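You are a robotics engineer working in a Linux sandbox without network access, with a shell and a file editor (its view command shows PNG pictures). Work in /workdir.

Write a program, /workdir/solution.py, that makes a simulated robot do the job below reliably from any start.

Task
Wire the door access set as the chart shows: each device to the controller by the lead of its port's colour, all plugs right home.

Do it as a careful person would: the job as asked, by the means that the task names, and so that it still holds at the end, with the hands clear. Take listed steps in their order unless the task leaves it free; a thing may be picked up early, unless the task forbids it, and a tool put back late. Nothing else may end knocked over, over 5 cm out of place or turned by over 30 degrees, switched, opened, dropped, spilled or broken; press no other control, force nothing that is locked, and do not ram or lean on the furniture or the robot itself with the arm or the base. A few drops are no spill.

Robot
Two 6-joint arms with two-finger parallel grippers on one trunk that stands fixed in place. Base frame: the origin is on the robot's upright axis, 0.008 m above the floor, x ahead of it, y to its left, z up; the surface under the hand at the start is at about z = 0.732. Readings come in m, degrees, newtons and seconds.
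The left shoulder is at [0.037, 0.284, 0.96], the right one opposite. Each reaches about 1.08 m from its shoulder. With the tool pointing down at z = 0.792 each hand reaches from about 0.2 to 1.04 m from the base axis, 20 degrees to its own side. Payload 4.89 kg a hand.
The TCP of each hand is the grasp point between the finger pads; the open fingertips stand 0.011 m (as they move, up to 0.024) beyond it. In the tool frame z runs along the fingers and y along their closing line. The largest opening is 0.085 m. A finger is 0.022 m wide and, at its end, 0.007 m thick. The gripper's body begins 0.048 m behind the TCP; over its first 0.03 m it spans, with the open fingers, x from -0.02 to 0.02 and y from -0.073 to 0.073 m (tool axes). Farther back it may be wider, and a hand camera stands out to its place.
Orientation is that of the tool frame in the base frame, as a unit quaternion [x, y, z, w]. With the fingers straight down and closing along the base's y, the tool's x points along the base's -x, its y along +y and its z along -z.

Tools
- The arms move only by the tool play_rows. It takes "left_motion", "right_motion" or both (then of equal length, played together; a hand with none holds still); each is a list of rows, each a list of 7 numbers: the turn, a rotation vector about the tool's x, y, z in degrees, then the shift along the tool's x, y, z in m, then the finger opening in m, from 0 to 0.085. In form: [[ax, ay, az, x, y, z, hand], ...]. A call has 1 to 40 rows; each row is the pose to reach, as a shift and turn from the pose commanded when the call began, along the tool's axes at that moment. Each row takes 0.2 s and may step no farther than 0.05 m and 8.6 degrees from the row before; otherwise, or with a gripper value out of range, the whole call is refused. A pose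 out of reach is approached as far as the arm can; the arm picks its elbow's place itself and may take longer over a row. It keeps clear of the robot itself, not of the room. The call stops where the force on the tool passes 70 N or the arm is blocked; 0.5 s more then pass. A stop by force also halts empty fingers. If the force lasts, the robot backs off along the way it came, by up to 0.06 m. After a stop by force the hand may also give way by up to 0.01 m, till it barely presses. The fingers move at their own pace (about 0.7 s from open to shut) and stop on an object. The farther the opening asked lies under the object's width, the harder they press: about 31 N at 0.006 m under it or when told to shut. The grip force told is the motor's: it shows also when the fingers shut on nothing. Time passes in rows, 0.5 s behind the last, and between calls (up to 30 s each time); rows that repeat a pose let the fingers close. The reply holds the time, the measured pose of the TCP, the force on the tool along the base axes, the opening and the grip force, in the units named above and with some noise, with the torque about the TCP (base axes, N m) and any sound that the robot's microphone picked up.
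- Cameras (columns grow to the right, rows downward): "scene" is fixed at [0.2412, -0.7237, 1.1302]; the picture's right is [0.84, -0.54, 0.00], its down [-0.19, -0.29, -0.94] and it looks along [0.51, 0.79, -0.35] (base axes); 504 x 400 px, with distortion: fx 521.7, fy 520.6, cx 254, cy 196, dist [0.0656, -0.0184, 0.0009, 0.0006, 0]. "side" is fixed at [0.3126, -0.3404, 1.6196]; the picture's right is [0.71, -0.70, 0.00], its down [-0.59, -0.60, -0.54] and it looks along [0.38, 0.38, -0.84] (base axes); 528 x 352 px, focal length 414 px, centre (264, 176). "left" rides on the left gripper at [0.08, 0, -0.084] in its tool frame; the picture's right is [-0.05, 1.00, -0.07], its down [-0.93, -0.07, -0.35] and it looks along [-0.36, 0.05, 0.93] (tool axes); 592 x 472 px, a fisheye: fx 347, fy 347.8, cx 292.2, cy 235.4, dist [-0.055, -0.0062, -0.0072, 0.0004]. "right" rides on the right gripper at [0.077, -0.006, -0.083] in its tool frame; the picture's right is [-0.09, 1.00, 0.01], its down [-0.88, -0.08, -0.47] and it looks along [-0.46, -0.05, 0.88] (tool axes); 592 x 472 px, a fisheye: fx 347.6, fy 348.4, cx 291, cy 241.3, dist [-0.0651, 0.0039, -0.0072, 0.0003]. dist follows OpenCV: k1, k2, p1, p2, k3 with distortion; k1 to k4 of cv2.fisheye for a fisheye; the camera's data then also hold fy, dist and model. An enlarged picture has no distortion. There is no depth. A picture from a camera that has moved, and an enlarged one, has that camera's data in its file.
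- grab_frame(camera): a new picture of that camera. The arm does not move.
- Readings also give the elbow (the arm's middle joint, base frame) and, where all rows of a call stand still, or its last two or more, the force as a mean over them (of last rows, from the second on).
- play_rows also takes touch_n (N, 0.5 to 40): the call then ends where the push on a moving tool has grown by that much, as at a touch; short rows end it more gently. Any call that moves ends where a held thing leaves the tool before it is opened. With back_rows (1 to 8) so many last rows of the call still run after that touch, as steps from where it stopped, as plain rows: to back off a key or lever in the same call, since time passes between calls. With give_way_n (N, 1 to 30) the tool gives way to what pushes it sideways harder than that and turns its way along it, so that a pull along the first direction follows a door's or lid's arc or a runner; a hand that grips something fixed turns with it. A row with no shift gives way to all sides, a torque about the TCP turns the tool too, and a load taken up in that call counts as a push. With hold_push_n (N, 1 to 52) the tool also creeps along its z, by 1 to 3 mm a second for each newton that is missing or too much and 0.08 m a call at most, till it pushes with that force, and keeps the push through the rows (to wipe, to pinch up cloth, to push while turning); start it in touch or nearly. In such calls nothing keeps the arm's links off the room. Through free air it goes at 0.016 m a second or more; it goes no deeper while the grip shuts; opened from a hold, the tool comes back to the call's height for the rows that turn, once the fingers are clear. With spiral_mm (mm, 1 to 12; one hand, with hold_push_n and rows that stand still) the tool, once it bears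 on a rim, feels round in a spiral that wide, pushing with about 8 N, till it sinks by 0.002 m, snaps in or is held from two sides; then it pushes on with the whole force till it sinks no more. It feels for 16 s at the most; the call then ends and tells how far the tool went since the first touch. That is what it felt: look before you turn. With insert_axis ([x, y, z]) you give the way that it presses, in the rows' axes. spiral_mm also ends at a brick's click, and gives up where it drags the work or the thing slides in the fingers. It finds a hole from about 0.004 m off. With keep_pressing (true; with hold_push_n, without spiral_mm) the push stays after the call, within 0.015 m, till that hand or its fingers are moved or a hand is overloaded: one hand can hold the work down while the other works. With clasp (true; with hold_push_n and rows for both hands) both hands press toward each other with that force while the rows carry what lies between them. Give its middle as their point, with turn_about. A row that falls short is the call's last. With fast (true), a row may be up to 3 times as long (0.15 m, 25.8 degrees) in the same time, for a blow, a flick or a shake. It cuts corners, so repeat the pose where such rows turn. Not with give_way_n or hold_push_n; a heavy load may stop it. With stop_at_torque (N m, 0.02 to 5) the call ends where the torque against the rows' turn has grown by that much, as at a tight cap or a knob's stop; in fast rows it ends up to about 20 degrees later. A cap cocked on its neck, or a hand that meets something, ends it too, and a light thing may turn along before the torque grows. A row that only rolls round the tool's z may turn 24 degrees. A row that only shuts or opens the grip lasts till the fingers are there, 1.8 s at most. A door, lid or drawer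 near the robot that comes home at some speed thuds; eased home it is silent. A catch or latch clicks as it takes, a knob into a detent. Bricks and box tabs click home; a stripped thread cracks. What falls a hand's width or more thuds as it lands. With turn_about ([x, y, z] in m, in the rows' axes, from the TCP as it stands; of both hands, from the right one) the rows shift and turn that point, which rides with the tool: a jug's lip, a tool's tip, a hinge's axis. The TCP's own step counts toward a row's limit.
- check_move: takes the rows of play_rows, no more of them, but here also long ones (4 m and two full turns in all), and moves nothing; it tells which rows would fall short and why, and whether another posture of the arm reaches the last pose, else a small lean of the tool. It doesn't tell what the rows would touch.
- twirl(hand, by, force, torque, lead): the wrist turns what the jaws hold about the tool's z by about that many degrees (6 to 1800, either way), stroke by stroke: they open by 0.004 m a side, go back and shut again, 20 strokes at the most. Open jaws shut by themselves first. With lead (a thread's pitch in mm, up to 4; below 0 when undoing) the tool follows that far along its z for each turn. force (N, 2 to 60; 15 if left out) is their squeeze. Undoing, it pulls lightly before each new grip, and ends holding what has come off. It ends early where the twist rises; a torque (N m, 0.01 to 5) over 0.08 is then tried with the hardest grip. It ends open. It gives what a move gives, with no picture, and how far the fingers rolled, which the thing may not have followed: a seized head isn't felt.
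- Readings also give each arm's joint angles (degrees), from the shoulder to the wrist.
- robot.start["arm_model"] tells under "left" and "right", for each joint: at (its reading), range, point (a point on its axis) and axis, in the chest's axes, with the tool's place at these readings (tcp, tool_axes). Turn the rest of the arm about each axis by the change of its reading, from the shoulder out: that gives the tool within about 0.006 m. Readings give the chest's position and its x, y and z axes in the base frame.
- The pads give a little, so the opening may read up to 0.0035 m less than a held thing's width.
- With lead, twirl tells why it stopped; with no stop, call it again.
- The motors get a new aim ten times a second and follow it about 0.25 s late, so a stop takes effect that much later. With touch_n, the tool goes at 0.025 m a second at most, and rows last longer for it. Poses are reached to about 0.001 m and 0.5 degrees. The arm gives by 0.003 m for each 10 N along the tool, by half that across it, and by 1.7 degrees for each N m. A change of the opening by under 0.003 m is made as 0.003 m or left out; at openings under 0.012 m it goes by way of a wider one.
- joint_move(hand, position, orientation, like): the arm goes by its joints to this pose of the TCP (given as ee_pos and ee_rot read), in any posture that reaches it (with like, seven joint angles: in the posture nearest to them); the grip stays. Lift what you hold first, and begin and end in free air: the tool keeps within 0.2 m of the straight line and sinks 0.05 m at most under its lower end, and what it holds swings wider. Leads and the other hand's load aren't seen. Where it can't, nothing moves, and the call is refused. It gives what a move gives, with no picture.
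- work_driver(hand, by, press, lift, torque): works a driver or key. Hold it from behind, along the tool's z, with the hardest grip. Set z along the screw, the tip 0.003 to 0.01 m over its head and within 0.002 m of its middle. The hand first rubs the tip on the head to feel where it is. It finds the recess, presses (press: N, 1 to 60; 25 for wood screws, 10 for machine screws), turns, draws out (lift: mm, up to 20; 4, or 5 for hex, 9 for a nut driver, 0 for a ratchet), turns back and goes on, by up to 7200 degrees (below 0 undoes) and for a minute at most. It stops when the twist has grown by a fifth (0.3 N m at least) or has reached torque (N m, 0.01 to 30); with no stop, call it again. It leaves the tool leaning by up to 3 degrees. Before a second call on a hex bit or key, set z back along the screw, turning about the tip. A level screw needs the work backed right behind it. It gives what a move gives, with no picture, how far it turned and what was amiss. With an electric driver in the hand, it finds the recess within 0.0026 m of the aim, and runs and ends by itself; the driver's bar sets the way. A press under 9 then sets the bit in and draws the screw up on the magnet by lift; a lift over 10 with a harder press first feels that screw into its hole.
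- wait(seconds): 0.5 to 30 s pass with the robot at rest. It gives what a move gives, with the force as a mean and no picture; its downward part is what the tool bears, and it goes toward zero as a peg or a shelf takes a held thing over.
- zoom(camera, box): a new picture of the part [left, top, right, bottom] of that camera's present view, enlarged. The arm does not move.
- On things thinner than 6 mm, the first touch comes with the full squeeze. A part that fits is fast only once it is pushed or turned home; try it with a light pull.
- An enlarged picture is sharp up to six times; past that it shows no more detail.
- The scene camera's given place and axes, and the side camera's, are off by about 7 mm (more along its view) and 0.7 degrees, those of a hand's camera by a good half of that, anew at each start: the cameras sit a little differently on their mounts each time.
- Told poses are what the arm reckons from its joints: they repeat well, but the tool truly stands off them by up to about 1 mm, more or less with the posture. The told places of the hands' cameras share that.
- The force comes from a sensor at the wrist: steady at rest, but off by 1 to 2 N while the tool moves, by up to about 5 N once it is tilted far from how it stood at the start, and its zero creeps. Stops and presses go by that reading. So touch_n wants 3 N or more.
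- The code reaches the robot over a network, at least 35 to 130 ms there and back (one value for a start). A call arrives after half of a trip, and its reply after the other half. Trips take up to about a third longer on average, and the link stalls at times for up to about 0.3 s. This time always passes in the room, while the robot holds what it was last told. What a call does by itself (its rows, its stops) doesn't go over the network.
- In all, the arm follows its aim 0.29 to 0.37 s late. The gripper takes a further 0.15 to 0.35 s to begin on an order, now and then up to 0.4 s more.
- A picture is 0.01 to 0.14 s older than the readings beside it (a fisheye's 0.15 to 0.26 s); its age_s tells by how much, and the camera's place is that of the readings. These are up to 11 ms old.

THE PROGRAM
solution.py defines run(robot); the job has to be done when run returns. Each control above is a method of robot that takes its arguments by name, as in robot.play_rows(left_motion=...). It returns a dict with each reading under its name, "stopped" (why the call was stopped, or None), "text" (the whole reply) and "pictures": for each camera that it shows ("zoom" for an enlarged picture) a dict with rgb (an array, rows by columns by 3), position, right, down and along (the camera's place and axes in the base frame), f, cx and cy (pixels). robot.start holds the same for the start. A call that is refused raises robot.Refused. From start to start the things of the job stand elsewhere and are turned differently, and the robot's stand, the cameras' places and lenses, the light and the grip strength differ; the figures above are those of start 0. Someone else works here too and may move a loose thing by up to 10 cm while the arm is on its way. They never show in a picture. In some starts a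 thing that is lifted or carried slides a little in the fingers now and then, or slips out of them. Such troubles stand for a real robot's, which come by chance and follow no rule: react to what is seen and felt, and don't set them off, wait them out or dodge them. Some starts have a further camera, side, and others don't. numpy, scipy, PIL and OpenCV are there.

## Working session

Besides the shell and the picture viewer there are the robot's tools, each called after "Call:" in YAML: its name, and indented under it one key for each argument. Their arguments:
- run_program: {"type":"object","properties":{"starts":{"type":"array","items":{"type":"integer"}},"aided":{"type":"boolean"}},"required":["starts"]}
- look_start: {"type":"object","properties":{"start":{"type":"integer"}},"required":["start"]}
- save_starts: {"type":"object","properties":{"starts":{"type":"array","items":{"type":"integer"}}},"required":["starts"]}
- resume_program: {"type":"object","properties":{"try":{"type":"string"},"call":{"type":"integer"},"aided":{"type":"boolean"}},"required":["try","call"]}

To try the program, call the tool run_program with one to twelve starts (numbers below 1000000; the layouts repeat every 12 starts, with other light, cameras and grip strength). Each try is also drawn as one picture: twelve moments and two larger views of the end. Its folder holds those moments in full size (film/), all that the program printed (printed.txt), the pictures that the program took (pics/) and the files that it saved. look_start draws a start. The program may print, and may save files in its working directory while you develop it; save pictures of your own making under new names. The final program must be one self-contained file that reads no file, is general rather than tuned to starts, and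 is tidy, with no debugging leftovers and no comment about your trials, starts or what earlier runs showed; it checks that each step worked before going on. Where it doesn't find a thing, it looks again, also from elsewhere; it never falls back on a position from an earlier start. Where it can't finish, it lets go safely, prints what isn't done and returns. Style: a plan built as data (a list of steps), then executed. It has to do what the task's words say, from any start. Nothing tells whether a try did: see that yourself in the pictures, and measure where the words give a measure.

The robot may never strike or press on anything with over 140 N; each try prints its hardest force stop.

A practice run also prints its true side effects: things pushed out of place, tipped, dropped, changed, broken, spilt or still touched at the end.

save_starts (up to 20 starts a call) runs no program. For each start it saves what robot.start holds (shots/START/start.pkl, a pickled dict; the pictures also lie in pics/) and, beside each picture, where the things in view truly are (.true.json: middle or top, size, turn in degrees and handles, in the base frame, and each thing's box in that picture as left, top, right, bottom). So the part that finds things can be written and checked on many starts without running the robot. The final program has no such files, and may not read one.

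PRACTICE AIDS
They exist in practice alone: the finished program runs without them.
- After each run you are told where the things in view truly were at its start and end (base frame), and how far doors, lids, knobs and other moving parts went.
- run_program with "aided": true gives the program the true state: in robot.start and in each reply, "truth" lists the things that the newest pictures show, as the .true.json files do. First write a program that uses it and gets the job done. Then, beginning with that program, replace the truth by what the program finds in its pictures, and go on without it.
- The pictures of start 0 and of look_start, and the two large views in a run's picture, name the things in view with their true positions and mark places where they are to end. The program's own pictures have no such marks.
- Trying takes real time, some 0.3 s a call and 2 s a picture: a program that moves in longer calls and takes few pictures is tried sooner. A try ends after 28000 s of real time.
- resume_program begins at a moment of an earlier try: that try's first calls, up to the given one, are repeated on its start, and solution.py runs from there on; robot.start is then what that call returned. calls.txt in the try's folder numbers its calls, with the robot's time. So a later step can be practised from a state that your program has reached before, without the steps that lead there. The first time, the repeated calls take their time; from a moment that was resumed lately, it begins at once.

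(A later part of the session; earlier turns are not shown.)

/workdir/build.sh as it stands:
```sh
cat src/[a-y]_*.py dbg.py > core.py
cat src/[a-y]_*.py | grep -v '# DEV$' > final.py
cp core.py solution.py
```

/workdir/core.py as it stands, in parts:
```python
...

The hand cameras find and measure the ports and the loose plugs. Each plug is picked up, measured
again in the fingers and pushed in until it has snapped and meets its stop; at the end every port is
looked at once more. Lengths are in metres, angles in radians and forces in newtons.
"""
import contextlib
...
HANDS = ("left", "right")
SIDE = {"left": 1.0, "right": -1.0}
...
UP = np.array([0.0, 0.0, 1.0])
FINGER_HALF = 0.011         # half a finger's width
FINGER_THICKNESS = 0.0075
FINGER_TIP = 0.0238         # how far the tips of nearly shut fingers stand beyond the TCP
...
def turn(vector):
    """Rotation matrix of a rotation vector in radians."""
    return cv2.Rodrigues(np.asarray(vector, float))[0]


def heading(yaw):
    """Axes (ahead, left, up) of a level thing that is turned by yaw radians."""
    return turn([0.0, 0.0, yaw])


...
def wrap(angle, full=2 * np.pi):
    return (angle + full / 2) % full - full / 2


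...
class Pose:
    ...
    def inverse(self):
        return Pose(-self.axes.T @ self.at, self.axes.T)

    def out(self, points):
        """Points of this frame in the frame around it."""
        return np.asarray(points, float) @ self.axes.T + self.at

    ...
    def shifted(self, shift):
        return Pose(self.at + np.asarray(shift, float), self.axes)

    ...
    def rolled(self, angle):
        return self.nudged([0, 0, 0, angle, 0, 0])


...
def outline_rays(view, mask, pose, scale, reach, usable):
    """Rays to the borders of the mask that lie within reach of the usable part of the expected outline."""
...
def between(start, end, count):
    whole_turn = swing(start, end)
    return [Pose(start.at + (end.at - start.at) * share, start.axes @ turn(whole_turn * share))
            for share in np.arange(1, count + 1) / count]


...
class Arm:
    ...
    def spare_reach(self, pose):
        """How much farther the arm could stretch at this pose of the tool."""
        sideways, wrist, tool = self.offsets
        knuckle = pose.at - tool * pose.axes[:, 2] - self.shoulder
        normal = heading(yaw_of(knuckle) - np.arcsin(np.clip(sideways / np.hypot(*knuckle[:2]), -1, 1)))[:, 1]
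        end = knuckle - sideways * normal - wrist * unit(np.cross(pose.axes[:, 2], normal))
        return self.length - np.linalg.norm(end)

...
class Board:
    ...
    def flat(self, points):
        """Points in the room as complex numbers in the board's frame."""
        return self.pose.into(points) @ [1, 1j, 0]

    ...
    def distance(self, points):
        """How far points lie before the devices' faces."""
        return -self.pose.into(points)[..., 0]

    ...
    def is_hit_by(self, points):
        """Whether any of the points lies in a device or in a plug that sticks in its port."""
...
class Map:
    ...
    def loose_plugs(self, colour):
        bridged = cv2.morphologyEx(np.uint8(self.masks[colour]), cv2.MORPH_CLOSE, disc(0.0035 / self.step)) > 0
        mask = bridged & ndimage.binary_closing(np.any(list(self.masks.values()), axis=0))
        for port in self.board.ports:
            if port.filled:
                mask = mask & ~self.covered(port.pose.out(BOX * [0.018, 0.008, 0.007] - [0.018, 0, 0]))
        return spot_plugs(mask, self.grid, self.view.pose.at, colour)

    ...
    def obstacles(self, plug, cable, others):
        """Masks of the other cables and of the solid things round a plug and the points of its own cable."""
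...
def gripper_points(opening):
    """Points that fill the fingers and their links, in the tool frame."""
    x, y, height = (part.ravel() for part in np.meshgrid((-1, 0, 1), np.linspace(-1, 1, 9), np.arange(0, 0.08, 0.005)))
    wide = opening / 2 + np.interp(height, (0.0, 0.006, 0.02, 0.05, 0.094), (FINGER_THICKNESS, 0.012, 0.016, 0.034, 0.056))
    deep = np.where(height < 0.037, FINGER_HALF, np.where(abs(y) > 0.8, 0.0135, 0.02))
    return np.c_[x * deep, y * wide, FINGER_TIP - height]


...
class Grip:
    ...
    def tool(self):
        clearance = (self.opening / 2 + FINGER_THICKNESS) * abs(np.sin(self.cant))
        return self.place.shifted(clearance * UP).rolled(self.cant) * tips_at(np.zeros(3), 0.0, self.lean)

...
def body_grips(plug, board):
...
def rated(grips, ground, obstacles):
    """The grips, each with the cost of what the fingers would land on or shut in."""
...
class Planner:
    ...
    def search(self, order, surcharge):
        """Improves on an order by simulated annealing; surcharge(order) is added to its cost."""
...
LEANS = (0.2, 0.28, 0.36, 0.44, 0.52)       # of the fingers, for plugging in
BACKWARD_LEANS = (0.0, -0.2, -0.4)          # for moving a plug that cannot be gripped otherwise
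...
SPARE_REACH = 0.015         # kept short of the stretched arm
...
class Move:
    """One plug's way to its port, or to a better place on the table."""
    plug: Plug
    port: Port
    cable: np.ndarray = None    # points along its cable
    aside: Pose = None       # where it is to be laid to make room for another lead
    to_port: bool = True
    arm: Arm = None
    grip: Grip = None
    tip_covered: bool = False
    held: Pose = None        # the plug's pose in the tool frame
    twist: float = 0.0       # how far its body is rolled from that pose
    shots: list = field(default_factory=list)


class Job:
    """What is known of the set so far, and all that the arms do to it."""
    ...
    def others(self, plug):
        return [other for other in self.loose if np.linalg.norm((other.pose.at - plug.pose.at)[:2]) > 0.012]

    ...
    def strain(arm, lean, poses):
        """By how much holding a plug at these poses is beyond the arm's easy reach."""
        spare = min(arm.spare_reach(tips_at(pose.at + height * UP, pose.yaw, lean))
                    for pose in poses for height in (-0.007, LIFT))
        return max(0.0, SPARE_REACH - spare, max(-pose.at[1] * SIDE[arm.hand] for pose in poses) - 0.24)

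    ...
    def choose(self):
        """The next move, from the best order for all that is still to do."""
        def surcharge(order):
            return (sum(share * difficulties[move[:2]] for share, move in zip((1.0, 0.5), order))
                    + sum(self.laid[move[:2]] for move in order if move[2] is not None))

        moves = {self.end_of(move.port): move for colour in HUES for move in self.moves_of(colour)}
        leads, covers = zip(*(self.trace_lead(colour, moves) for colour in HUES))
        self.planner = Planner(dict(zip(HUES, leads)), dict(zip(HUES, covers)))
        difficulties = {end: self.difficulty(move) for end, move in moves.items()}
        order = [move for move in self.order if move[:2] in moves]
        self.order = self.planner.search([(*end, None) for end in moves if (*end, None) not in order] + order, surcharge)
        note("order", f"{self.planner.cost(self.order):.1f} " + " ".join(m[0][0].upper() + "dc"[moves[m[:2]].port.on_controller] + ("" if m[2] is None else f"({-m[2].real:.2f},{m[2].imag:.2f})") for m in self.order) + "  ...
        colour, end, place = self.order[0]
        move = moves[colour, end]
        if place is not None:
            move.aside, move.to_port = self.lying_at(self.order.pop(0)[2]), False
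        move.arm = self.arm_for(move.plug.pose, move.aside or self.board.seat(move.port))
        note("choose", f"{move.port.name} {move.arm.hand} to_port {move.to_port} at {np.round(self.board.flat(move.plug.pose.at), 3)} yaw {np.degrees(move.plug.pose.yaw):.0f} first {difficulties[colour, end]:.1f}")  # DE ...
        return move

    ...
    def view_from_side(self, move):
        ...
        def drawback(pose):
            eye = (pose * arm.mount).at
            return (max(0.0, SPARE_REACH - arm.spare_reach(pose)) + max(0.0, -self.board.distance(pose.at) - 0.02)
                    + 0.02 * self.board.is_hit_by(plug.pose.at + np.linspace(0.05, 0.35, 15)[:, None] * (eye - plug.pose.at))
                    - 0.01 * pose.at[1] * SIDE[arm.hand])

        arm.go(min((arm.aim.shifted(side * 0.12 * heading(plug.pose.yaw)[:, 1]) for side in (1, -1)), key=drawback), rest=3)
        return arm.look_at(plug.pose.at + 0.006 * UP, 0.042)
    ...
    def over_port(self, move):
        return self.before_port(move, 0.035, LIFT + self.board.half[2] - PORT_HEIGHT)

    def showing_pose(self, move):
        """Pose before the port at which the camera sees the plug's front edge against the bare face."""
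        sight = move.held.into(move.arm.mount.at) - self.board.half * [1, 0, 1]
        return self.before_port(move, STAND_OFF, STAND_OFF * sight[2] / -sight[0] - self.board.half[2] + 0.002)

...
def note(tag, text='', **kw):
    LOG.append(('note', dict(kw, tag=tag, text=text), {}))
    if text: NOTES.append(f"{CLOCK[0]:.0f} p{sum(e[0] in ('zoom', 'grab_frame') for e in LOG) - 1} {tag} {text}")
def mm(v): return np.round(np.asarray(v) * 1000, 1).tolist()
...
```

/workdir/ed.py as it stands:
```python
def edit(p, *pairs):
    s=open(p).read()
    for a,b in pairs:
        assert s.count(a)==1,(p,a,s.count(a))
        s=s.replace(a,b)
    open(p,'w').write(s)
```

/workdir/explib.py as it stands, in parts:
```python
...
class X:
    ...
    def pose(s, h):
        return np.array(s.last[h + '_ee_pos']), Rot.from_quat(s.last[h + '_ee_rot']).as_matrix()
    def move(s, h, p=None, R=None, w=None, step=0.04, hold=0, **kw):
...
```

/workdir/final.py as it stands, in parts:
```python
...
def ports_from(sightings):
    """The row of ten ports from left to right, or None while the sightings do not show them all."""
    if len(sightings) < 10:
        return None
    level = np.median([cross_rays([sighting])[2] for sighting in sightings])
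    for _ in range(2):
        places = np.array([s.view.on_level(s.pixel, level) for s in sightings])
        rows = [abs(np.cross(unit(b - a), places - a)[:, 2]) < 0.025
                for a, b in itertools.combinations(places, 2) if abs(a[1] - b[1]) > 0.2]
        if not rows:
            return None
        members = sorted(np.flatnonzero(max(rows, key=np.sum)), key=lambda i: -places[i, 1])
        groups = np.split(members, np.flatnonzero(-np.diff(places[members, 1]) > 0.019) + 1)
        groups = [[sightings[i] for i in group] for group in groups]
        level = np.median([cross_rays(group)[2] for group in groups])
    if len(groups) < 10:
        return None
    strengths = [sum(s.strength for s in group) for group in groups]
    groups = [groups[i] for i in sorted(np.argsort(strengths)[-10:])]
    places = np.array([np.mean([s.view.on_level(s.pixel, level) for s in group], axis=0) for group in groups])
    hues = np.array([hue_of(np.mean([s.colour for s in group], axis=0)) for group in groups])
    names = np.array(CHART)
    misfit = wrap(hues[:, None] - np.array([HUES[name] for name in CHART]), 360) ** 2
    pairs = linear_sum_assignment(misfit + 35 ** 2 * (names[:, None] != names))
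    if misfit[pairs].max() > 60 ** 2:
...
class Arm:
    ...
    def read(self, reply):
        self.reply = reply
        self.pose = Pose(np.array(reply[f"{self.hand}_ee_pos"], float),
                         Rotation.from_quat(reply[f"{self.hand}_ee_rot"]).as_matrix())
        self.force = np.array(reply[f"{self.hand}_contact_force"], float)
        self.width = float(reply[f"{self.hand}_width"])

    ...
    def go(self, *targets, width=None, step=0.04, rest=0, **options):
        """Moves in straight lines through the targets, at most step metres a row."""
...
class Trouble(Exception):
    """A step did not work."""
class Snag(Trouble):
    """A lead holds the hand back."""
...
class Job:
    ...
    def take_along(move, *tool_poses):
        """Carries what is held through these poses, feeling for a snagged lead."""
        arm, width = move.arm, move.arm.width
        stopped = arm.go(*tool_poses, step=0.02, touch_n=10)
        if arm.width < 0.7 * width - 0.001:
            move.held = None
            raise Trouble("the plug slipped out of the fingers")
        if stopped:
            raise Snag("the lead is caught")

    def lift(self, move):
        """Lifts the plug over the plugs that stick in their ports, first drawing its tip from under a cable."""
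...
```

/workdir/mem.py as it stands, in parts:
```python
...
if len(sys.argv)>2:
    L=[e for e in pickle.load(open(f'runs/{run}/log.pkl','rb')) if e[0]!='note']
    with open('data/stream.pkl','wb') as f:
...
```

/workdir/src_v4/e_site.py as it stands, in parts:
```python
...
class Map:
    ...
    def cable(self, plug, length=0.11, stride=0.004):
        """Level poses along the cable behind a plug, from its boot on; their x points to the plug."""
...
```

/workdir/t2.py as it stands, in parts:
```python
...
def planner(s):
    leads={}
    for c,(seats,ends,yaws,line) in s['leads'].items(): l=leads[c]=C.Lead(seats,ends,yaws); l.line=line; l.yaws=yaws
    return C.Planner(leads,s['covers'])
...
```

View /workdir/v/a.png

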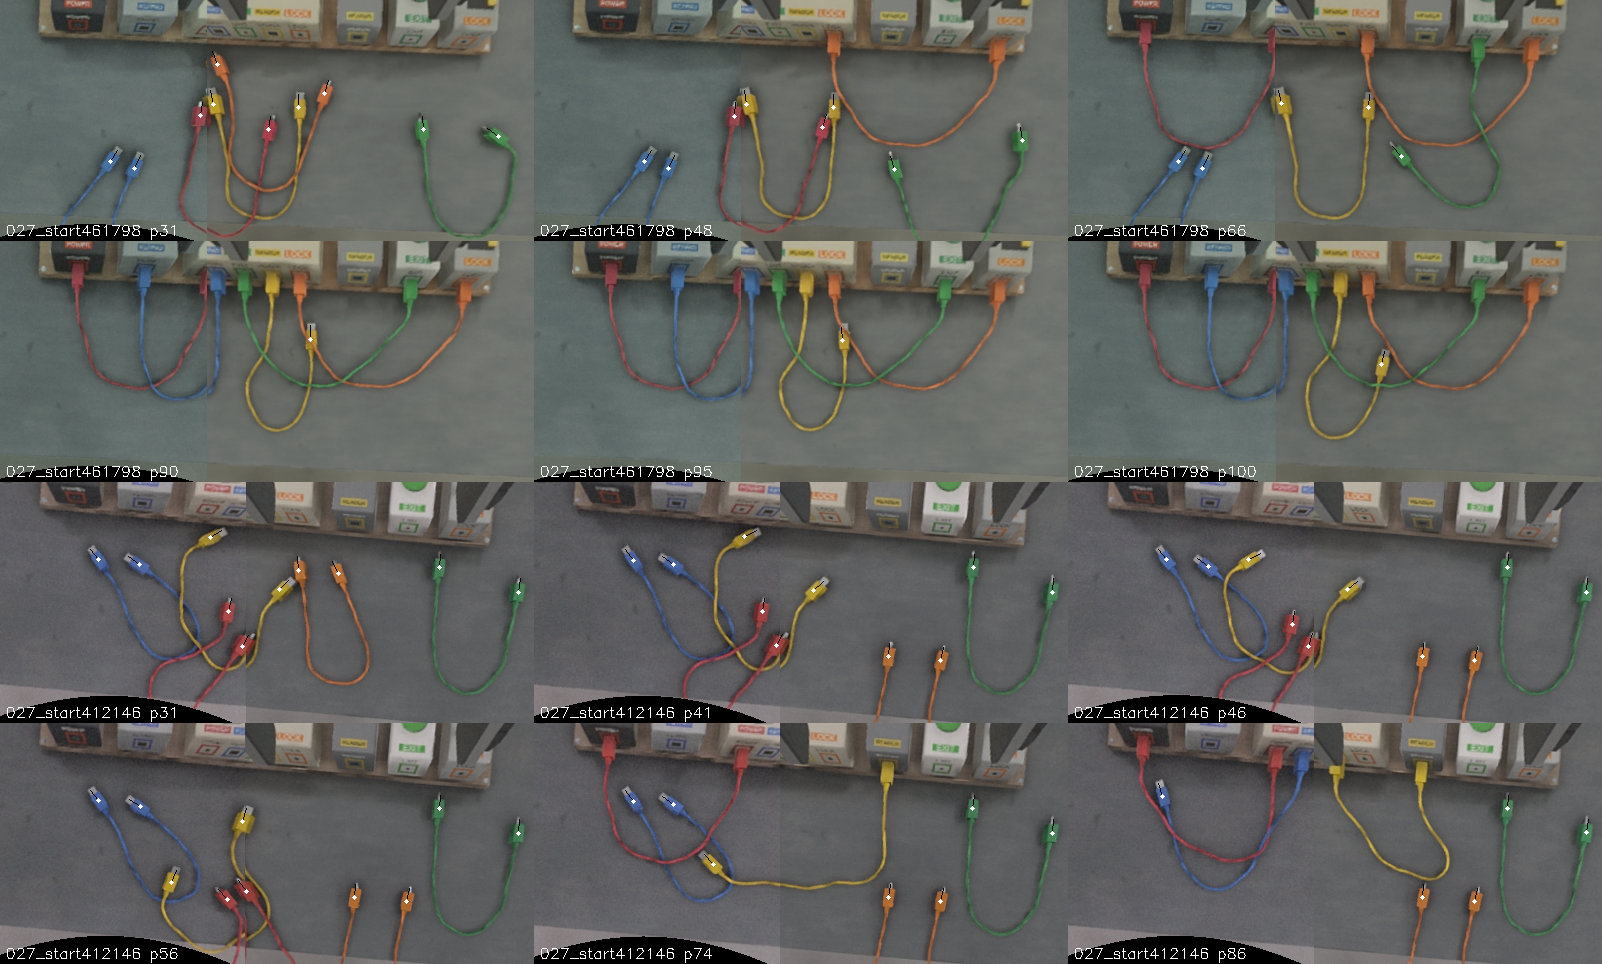

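```bash
cd /workdir && cat > e.py <<'EOF'
from ed import edit
edit('src/g_job.py',
('''        stopped = arm.go(*tool_poses, step=0.02, touch_n=10)
        note("carry", f"w {mm(arm.width)} F {arm.force} {(stopped or '')[:60]}")  # DEV
        if arm.width < 0.7 * width - 0.001:
            move.held = None
            raise Trouble("the plug slipped out of the fingers")
        if stopped:
            raise Snag("the lead is caught")
''','''        for _ in range(2):
            stopped = arm.go(*tool_poses, step=0.02, touch_n=10)
            note("carry", f"w {mm(arm.width)} F {arm.force} {(stopped or '')[:60]}")  # DEV
            if arm.width < 0.7 * width - 0.001:
                move.held = None
                raise Trouble("the lead slipped out of the fingers")
            if not stopped:
                return
            if "left the tool" not in stopped:
                break
        raise Snag("the lead is caught")
'''))
EOF
python e.py; sh build.sh; awk 'length>120{print FILENAME":"FNR": "length": "$0}' src/*.py | grep -v '# DEV$' | cut -c1-175; python - <<'EOF'
import ast,re,collections
s=open('/workdir/final.py').read(); t=ast.parse(s)
names=[n.name for n in ast.walk(t) if isinstance(n,(ast.FunctionDef,ast.ClassDef))]+[x.id for n in t.body if isinstance(n,ast.Assign) for x in n.targets if isinstance(x,ast.Name)]+[(a.asname or a.name) for n in t.body if isinstance(n,(ast.Import,ast.ImportFrom)) for a in n.names]+[n.target.id for n in ast.walk(t) if isinstance(n,ast.AnnAssign)]
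print([n for n in set(names) if len(re.findall(r'\b'+n+r'\b',s))<2])
for f in ast.walk(t):
    if isinstance(f,ast.FunctionDef):
        st={n.id for n in ast.walk(f) if isinstance(n,ast.Name) and isinstance(n.ctx,ast.Store)}|{a.arg for a in f.args.args}; ld={n.id for n in ast.walk(f) if isinstance(n,ast.Name) and isinstance(n.ctx,ast.Load)}
        if st-ld-{'_','self'}: print(f.name,st-ld-{'_'})
EOF
```

```text
src/c_plugs.py:214: 122:         found = [outline_rays(view, mask, pose, scale, reach, usable) for (view, mask), pose in zip(shots, poses(change))]
src/c_plugs.py:265: 122:         poses = [Pose(guess.pose.at + tool.axes @ [x, 0, z], turn(tool.axes[:, 1] * pitch) @ guess.pose.axes).rolled(roll)
src/c_plugs.py:269: 123:             fit = fit_plug([shot], Plug(guess.colour, pose), [0.002, 0.001, 0.002, 0.1, 0.1, 0.03], scale, usable=in_sight)
src/e_site.py:32: 124:         return self.pose.out(np.stack(np.broadcast_arrays(flat.real, flat.imag, self.table + height - self.pose.at[2]), -1))
src/e_site.py:108: 122:         """Follows a lead along a guessed course; gives its true points and, for each colour, where on it that is seen."""
src/e_site.py:155: 123:     wide = opening / 2 + np.interp(height, (0.0, 0.006, 0.02, 0.05, 0.094), (FINGER_THICKNESS, 0.012, 0.016, 0.034, 0.056))
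src/e_site.py:223: 123:         x, y = np.meshgrid(np.linspace(-1, 1, 23) * FINGER_HALF, np.linspace(-1, 1, 41) * (opening / 2 + FINGER_THICKNESS))
src/e_site.py:231: 122:         return 0.8 * solid.sum() + 0.12 * cable[inside].sum() + min(2.5, 0.03 * cable[~inside].sum() + 0.02 * doubt.sum())
src/f_order.py:91: 122:             seen = {upper: np.exp(-abs(self.covers[lower][upper] - at) / 0.02).sum() for upper, lower in ((a, b), (b, a))}
src/g_job.py:151: 128:         spots = [np.array([self.board.pose.at[0], y * SIDE[arm.hand], self.board.table]) for arm, y in zip(self.arms, sideways)]
src/g_job.py:226: 121:         return min(self.arms, key=lambda arm: (min(self.strain(arm, lean, poses[:1]) for lean in LEANS + BACKWARD_LEANS),
src/g_job.py:243: 124:         """The lead as it lies, and where each colour is seen on it; a plug out of sight is taken to lie before its port."""
src/g_job.py:250: 127:             ends[end], yaws[end] = board.flat(move.plug.pose.at), outward + wrap(move.plug.pose.yaw - board.pose.yaw - outward)
src/g_job.py:261: 129:         grips = rated(body_grips(move.plug, self.board), ground, ground.obstacles(move.plug, move.cable, self.others(move.plug)))
src/g_job.py:277: 121:         self.order = self.planner.search([(*end, None) for end in moves if (*end, None) not in order] + order, surcharge)
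src/g_job.py:295: 125:                     + 0.02 * self.board.is_hit_by(plug.pose.at + np.linspace(0.05, 0.35, 15)[:, None] * (eye - plug.pose.at))
src/g_job.py:298: 124:         arm.go(min((arm.aim.shifted(side * 0.12 * heading(plug.pose.yaw)[:, 1]) for side in (1, -1)), key=drawback), rest=3)
src/g_job.py:309: 122:         near = [seen for seen in ground.loose_plugs(rough.colour) if np.linalg.norm(seen.pose.at - rough.pose.at) < 0.025]
src/g_job.py:457: 121:         pulls = [length * heading(angle) @ away for length in (0.04, 0.06, 0.08, 0.1) for angle in np.linspace(-1, 1, 9)]
['__mul__']
```

```bash
cd /workdir && cat > e.py <<'EOF'
from ed import edit
edit('src/a_base.py',
('''The hand cameras find and measure the ports and the loose plugs. Each plug is picked up, measured
again in the fingers and pushed in until it has snapped and meets its stop; at the end every port is
looked at once more. Lengths are in metres, angles in radians and forces in newtons.
''','''The hand cameras find and measure the ports, the loose plugs and the cables. Before each move the
order that least tangles the leads is planned anew. Each plug is picked up, measured again in the
fingers and pushed in until it has snapped and meets its stop; at the end every port is looked at
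once more. Lengths are in metres, angles in radians and forces in newtons.
'''))
edit('src/c_plugs.py',
('''        found = [outline_rays(view, mask, pose, scale, reach, usable) for (view, mask), pose in zip(shots, poses(change))]''',
'''        found = [outline_rays(*shot, pose, scale, reach, usable) for shot, pose in zip(shots, poses(change))]'''),
('''turn(tool.axes[:, 1] * pitch) @ guess.pose.axes).rolled(roll)
                 for x in slides for z in slides for pitch in (-0.4, -0.2, 0.0, 0.2, 0.4)
                 for roll in (0.0, -0.3, 0.3, -0.7, 0.7, -1.3, 1.3)]
''','''turn(tool.axes[:, 1] * pitch) @ guess.pose.axes)
                 for x in slides for z in slides for pitch in (-0.4, -0.2, 0.0, 0.2, 0.4)]
        poses = [pose.rolled(roll) for pose in poses for roll in (0.0, -0.3, 0.3, -0.7, 0.7, -1.3, 1.3)]
'''),
('''[0.002, 0.001, 0.002, 0.1, 0.1, 0.03], scale, usable=in_sight)''','''[0.002, 0.001, 0.002, 0.1, 0.1, 0.03], scale,
                           usable=in_sight)'''))
edit('src/e_site.py',
('''        return self.pose.out(np.stack(np.broadcast_arrays(flat.real, flat.imag, self.table + height - self.pose.at[2]), -1))''',
'''        z = self.table + height - self.pose.at[2]
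        return self.pose.out(np.stack(np.broadcast_arrays(flat.real, flat.imag, z), -1))'''),
('gives its true points and, for each colour, where on it that is seen.','gives its true points and where on them each colour is seen.'),
('''    wide = opening / 2 + np.interp(height, (0.0, 0.006, 0.02, 0.05, 0.094), (FINGER_THICKNESS, 0.012, 0.016, 0.034, 0.056))''',
'''    thick = np.interp(height, (0.0, 0.006, 0.02, 0.05, 0.094), (FINGER_THICKNESS, 0.012, 0.016, 0.034, 0.056))'''),
('y * wide, FINGER_TIP','y * (opening / 2 + thick), FINGER_TIP'),
('''        x, y = np.meshgrid(np.linspace(-1, 1, 23) * FINGER_HALF, np.linspace(-1, 1, 41) * (opening / 2 + FINGER_THICKNESS))''',
'''        x, y = np.meshgrid(np.linspace(-1, 1, 23) * FINGER_HALF,
                           np.linspace(-1, 1, 41) * (opening / 2 + FINGER_THICKNESS))'''),
('''        return 0.8 * solid.sum() + 0.12 * cable[inside].sum() + min(2.5, 0.03 * cable[~inside].sum() + 0.02 * doubt.sum())''',
'''        return (0.8 * solid.sum() + 0.12 * cable[inside].sum()
                + min(2.5, 0.03 * cable[~inside].sum() + 0.02 * doubt.sum()))'''))
edit('src/f_order.py',
('''/ 0.02).sum() for upper, lower in ((a, b), (b, a))}''','''/ 0.02).sum()
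                    for upper, lower in ((a, b), (b, a))}'''))
edit('src/g_job.py',
('''        spots = [np.array([self.board.pose.at[0], y * SIDE[arm.hand], self.board.table]) for arm, y in zip(self.arms, sideways)]''',
'''        spots = [np.array([self.board.pose.at[0], y * SIDE[hand], self.board.table]) for hand, y in zip(HANDS, sideways)]'''),
('''        return min(self.arms, key=lambda arm: (min(self.strain(arm, lean, poses[:1]) for lean in LEANS + BACKWARD_LEANS),
                                               min(self.strain(arm, lean, poses) for lean in LEANS) > 0,
                                               max(-pose.at[1] * SIDE[arm.hand] for pose in poses)))''',
'''        def drawbacks(arm):
            return (min(self.strain(arm, lean, poses[:1]) for lean in LEANS + BACKWARD_LEANS),
                    min(self.strain(arm, lean, poses) for lean in LEANS) > 0,
                    max(-pose.at[1] * SIDE[arm.hand] for pose in poses))

        return min(self.arms, key=drawbacks)'''),
('''        """The lead as it lies, and where each colour is seen on it; a plug out of sight is taken to lie before its port."""''',
'''        """The lead as it lies, and where each colour is seen on it.

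        For planning the order, a plug that is out of sight counts as lying before its port.
        """'''),
('''            ends[end], yaws[end] = board.flat(move.plug.pose.at), outward + wrap(move.plug.pose.yaw - board.pose.yaw - outward)''',
'''            ends[end] = board.flat(move.plug.pose.at)
            yaws[end] = outward + wrap(move.plug.pose.yaw - board.pose.yaw - outward)'''),
('''        grips = rated(body_grips(move.plug, self.board), ground, ground.obstacles(move.plug, move.cable, self.others(move.plug)))''',
'''        obstacles = ground.obstacles(move.plug, move.cable, self.others(move.plug))
        grips = rated(body_grips(move.plug, self.board), ground, obstacles)'''),
('''        order = [move for move in self.order if move[:2] in moves]
        self.order = self.planner.search([(*end, None) for end in moves if (*end, None) not in order] + order, surcharge)''',
'''        kept = [move for move in self.order if move[:2] in moves]
        self.order = self.planner.search([(*end, None) for end in moves if (*end, None) not in kept] + kept, surcharge)'''),
('''            eye = (pose * arm.mount).at
            return (max(0.0, SPARE_REACH - arm.spare_reach(pose)) + max(0.0, -self.board.distance(pose.at) - 0.02)
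                    + 0.02 * self.board.is_hit_by(plug.pose.at + np.linspace(0.05, 0.35, 15)[:, None] * (eye - plug.pose.at))
                    - 0.01 * pose.at[1] * SIDE[arm.hand])

        arm.go(min((arm.aim.shifted(side * 0.12 * heading(plug.pose.yaw)[:, 1]) for side in (1, -1)), key=drawback), rest=3)''',
'''            sight = plug.pose.at + np.linspace(0.05, 0.35, 15)[:, None] * ((pose * arm.mount).at - plug.pose.at)
            return (max(0.0, SPARE_REACH - arm.spare_reach(pose)) + max(0.0, -self.board.distance(pose.at) - 0.02)
                    + 0.02 * self.board.is_hit_by(sight) - 0.01 * pose.at[1] * SIDE[arm.hand])

        choices = [arm.aim.shifted(side * 0.12 * heading(plug.pose.yaw)[:, 1]) for side in (1, -1)]
        arm.go(min(choices, key=drawback), rest=3)'''),
('''        near = [seen for seen in ground.loose_plugs(rough.colour) if np.linalg''','''        near = [seen for seen in ground.loose_plugs(rough.colour)
                if np.linalg'''),
('''    cable: np.ndarray = None    # points along its cable
    aside: Pose = None       # where''','''    cable: np.ndarray = None    # points along its cable
    aside: Pose = None          # where'''),
('held: Pose = None        #','held: Pose = None           #'),('twist: float = 0.0       #','twist: float = 0.0          #'))
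EOF
python e.py; sh build.sh; awk 'length>120{print FILENAME":"FNR": "length": "$0}' final.py | cut -c1-175
sed -i "s#L=\[e for e in pickle.load(open(f'runs/{run}/log.pkl','rb')) if#import ld; L=[e for e in ld.load(run) if#" mem.py; python mem.py 027_start412146 x; python mem.py 027_start412146 | cut -c1-100 | tail -4
rm -rf src_v5; cp -r src src_v5; cp final.py final_v5.py
cat > inj.py <<'EOF'


# ---- fault injection for practice: the fingers lose the plug at some moves
_carry = Job.carry; _n = [0]
def _lossy(self, move):
    _n[0] += 1
    if _n[0] in (3, 8, 12):
        arm = move.arm; goal = self.over_port(move) * move.held.inverse()
        if _n[0] == 8: arm.go(between(arm.aim, goal, 3)[1], step=0.02, touch_n=10)
        else: arm.go(goal, self.showing_pose(move) * move.held.inverse(), step=0.02, touch_n=10)
        arm.go(arm.aim, width=0.022, rest=3); arm.go(arm.aim.shifted(0.02 * UP), width=0.0, rest=3, touch_n=8)
        move.held = None
        raise Trouble("injected loss of the plug")
    _carry(self, move)
Job.carry = _lossy
EOF
cat core.py inj.py > solution.py
```

```text
final.py:1350: 121:         spots = [np.array([self.board.pose.at[0], y * SIDE[hand], self.board.table]) for hand, y in zip(HANDS, sideways)]
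final.py:1652: 121:         pulls = [length * heading(angle) @ away for length in (0.04, 0.06, 0.08, 0.1) for angle in np.linspace(-1, 1, 9)]
50 peak 188 now 170 anon 111 ['wire', 'make', 'examine', 'view_from_side']
64 peak 199 now 178 anon 118 ['wire', 'make', 'examine', 'view_from_above']
All ten plugs are home.
end 204 171 112 cpu 93.075580275 CacheInfo(hits=2937301, misses=33589, maxsize=4000, currsize=4000) 
```

```bash
cd /workdir && ls && cat build.sh && cat inj.py && wc -l src/* solution.py && ls -d */ | head -50
```

```text
b1.py
b2.py
b3.py
b4.py
b5.py
b6.py
build.sh
chk15.py
chk15b.py
chk15c.py
core.py
data
dbg.py
ds.py
e.py
e1.py
e2.py
e3.py
e4.py
ed.py
explib.py
final.py
final_v1.py
final_v2.py
final_v3.py
final_v5.py
g1.py
g2.py
g3.py
g4.py
g5.py
g6.py
g7.py
g8.py
g9.py
h1.py
h2.py
h3.py
h4.py
h5.py
h6.py
harness.py
harness2.py
inj.py
k0.py
ld.py
lg.py
mem.py
mont.py
mv.py
ord.py
p1.py
p2.py
p3.py
p4.py
p5.py
p6.py
pics
pv.py
rj.py
runs
shots
solution.py
src
src_v4
src_v5
start0
sv.py
t1.py
t10.py
t11.py
t12.py
t13.py
t14.py
t15.py
t2.py
t3.py
t4.py
t5.py
t6.py
t7.py
t8.py
t9.py
v
cat src/[a-y]_*.py dbg.py > core.py
cat src/[a-y]_*.py | grep -v '# DEV$' > final.py
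cp core.py solution.py


# ---- fault injection for practice: the fingers lose the plug at some moves
_carry = Job.carry; _n = [0]
def _lossy(self, move):
    _n[0] += 1
    if _n[0] in (3, 8, 12):
        arm = move.arm; goal = self.over_port(move) * move.held.inverse()
        if _n[0] == 8: arm.go(between(arm.aim, goal, 3)[1], step=0.02, touch_n=10)
        else: arm.go(goal, self.showing_pose(move) * move.held.inverse(), step=0.02, touch_n=10)
        arm.go(arm.aim, width=0.022, rest=3); arm.go(arm.aim.shifted(0.02 * UP), width=0.0, rest=3, touch_n=8)
        move.held = None
        raise Trouble("injected loss of the plug")
    _carry(self, move)
Job.carry = _lossy
   160 src/a_base.py
   222 src/b_ports.py
   278 src/c_plugs.py
   145 src/d_arm.py
   236 src/e_site.py
   159 src/f_order.py
   732 src/g_job.py
  1984 solution.py
  3916 total
data/
pics/
runs/
shots/
src/
src_v4/
src_v5/
start0/
v/
```

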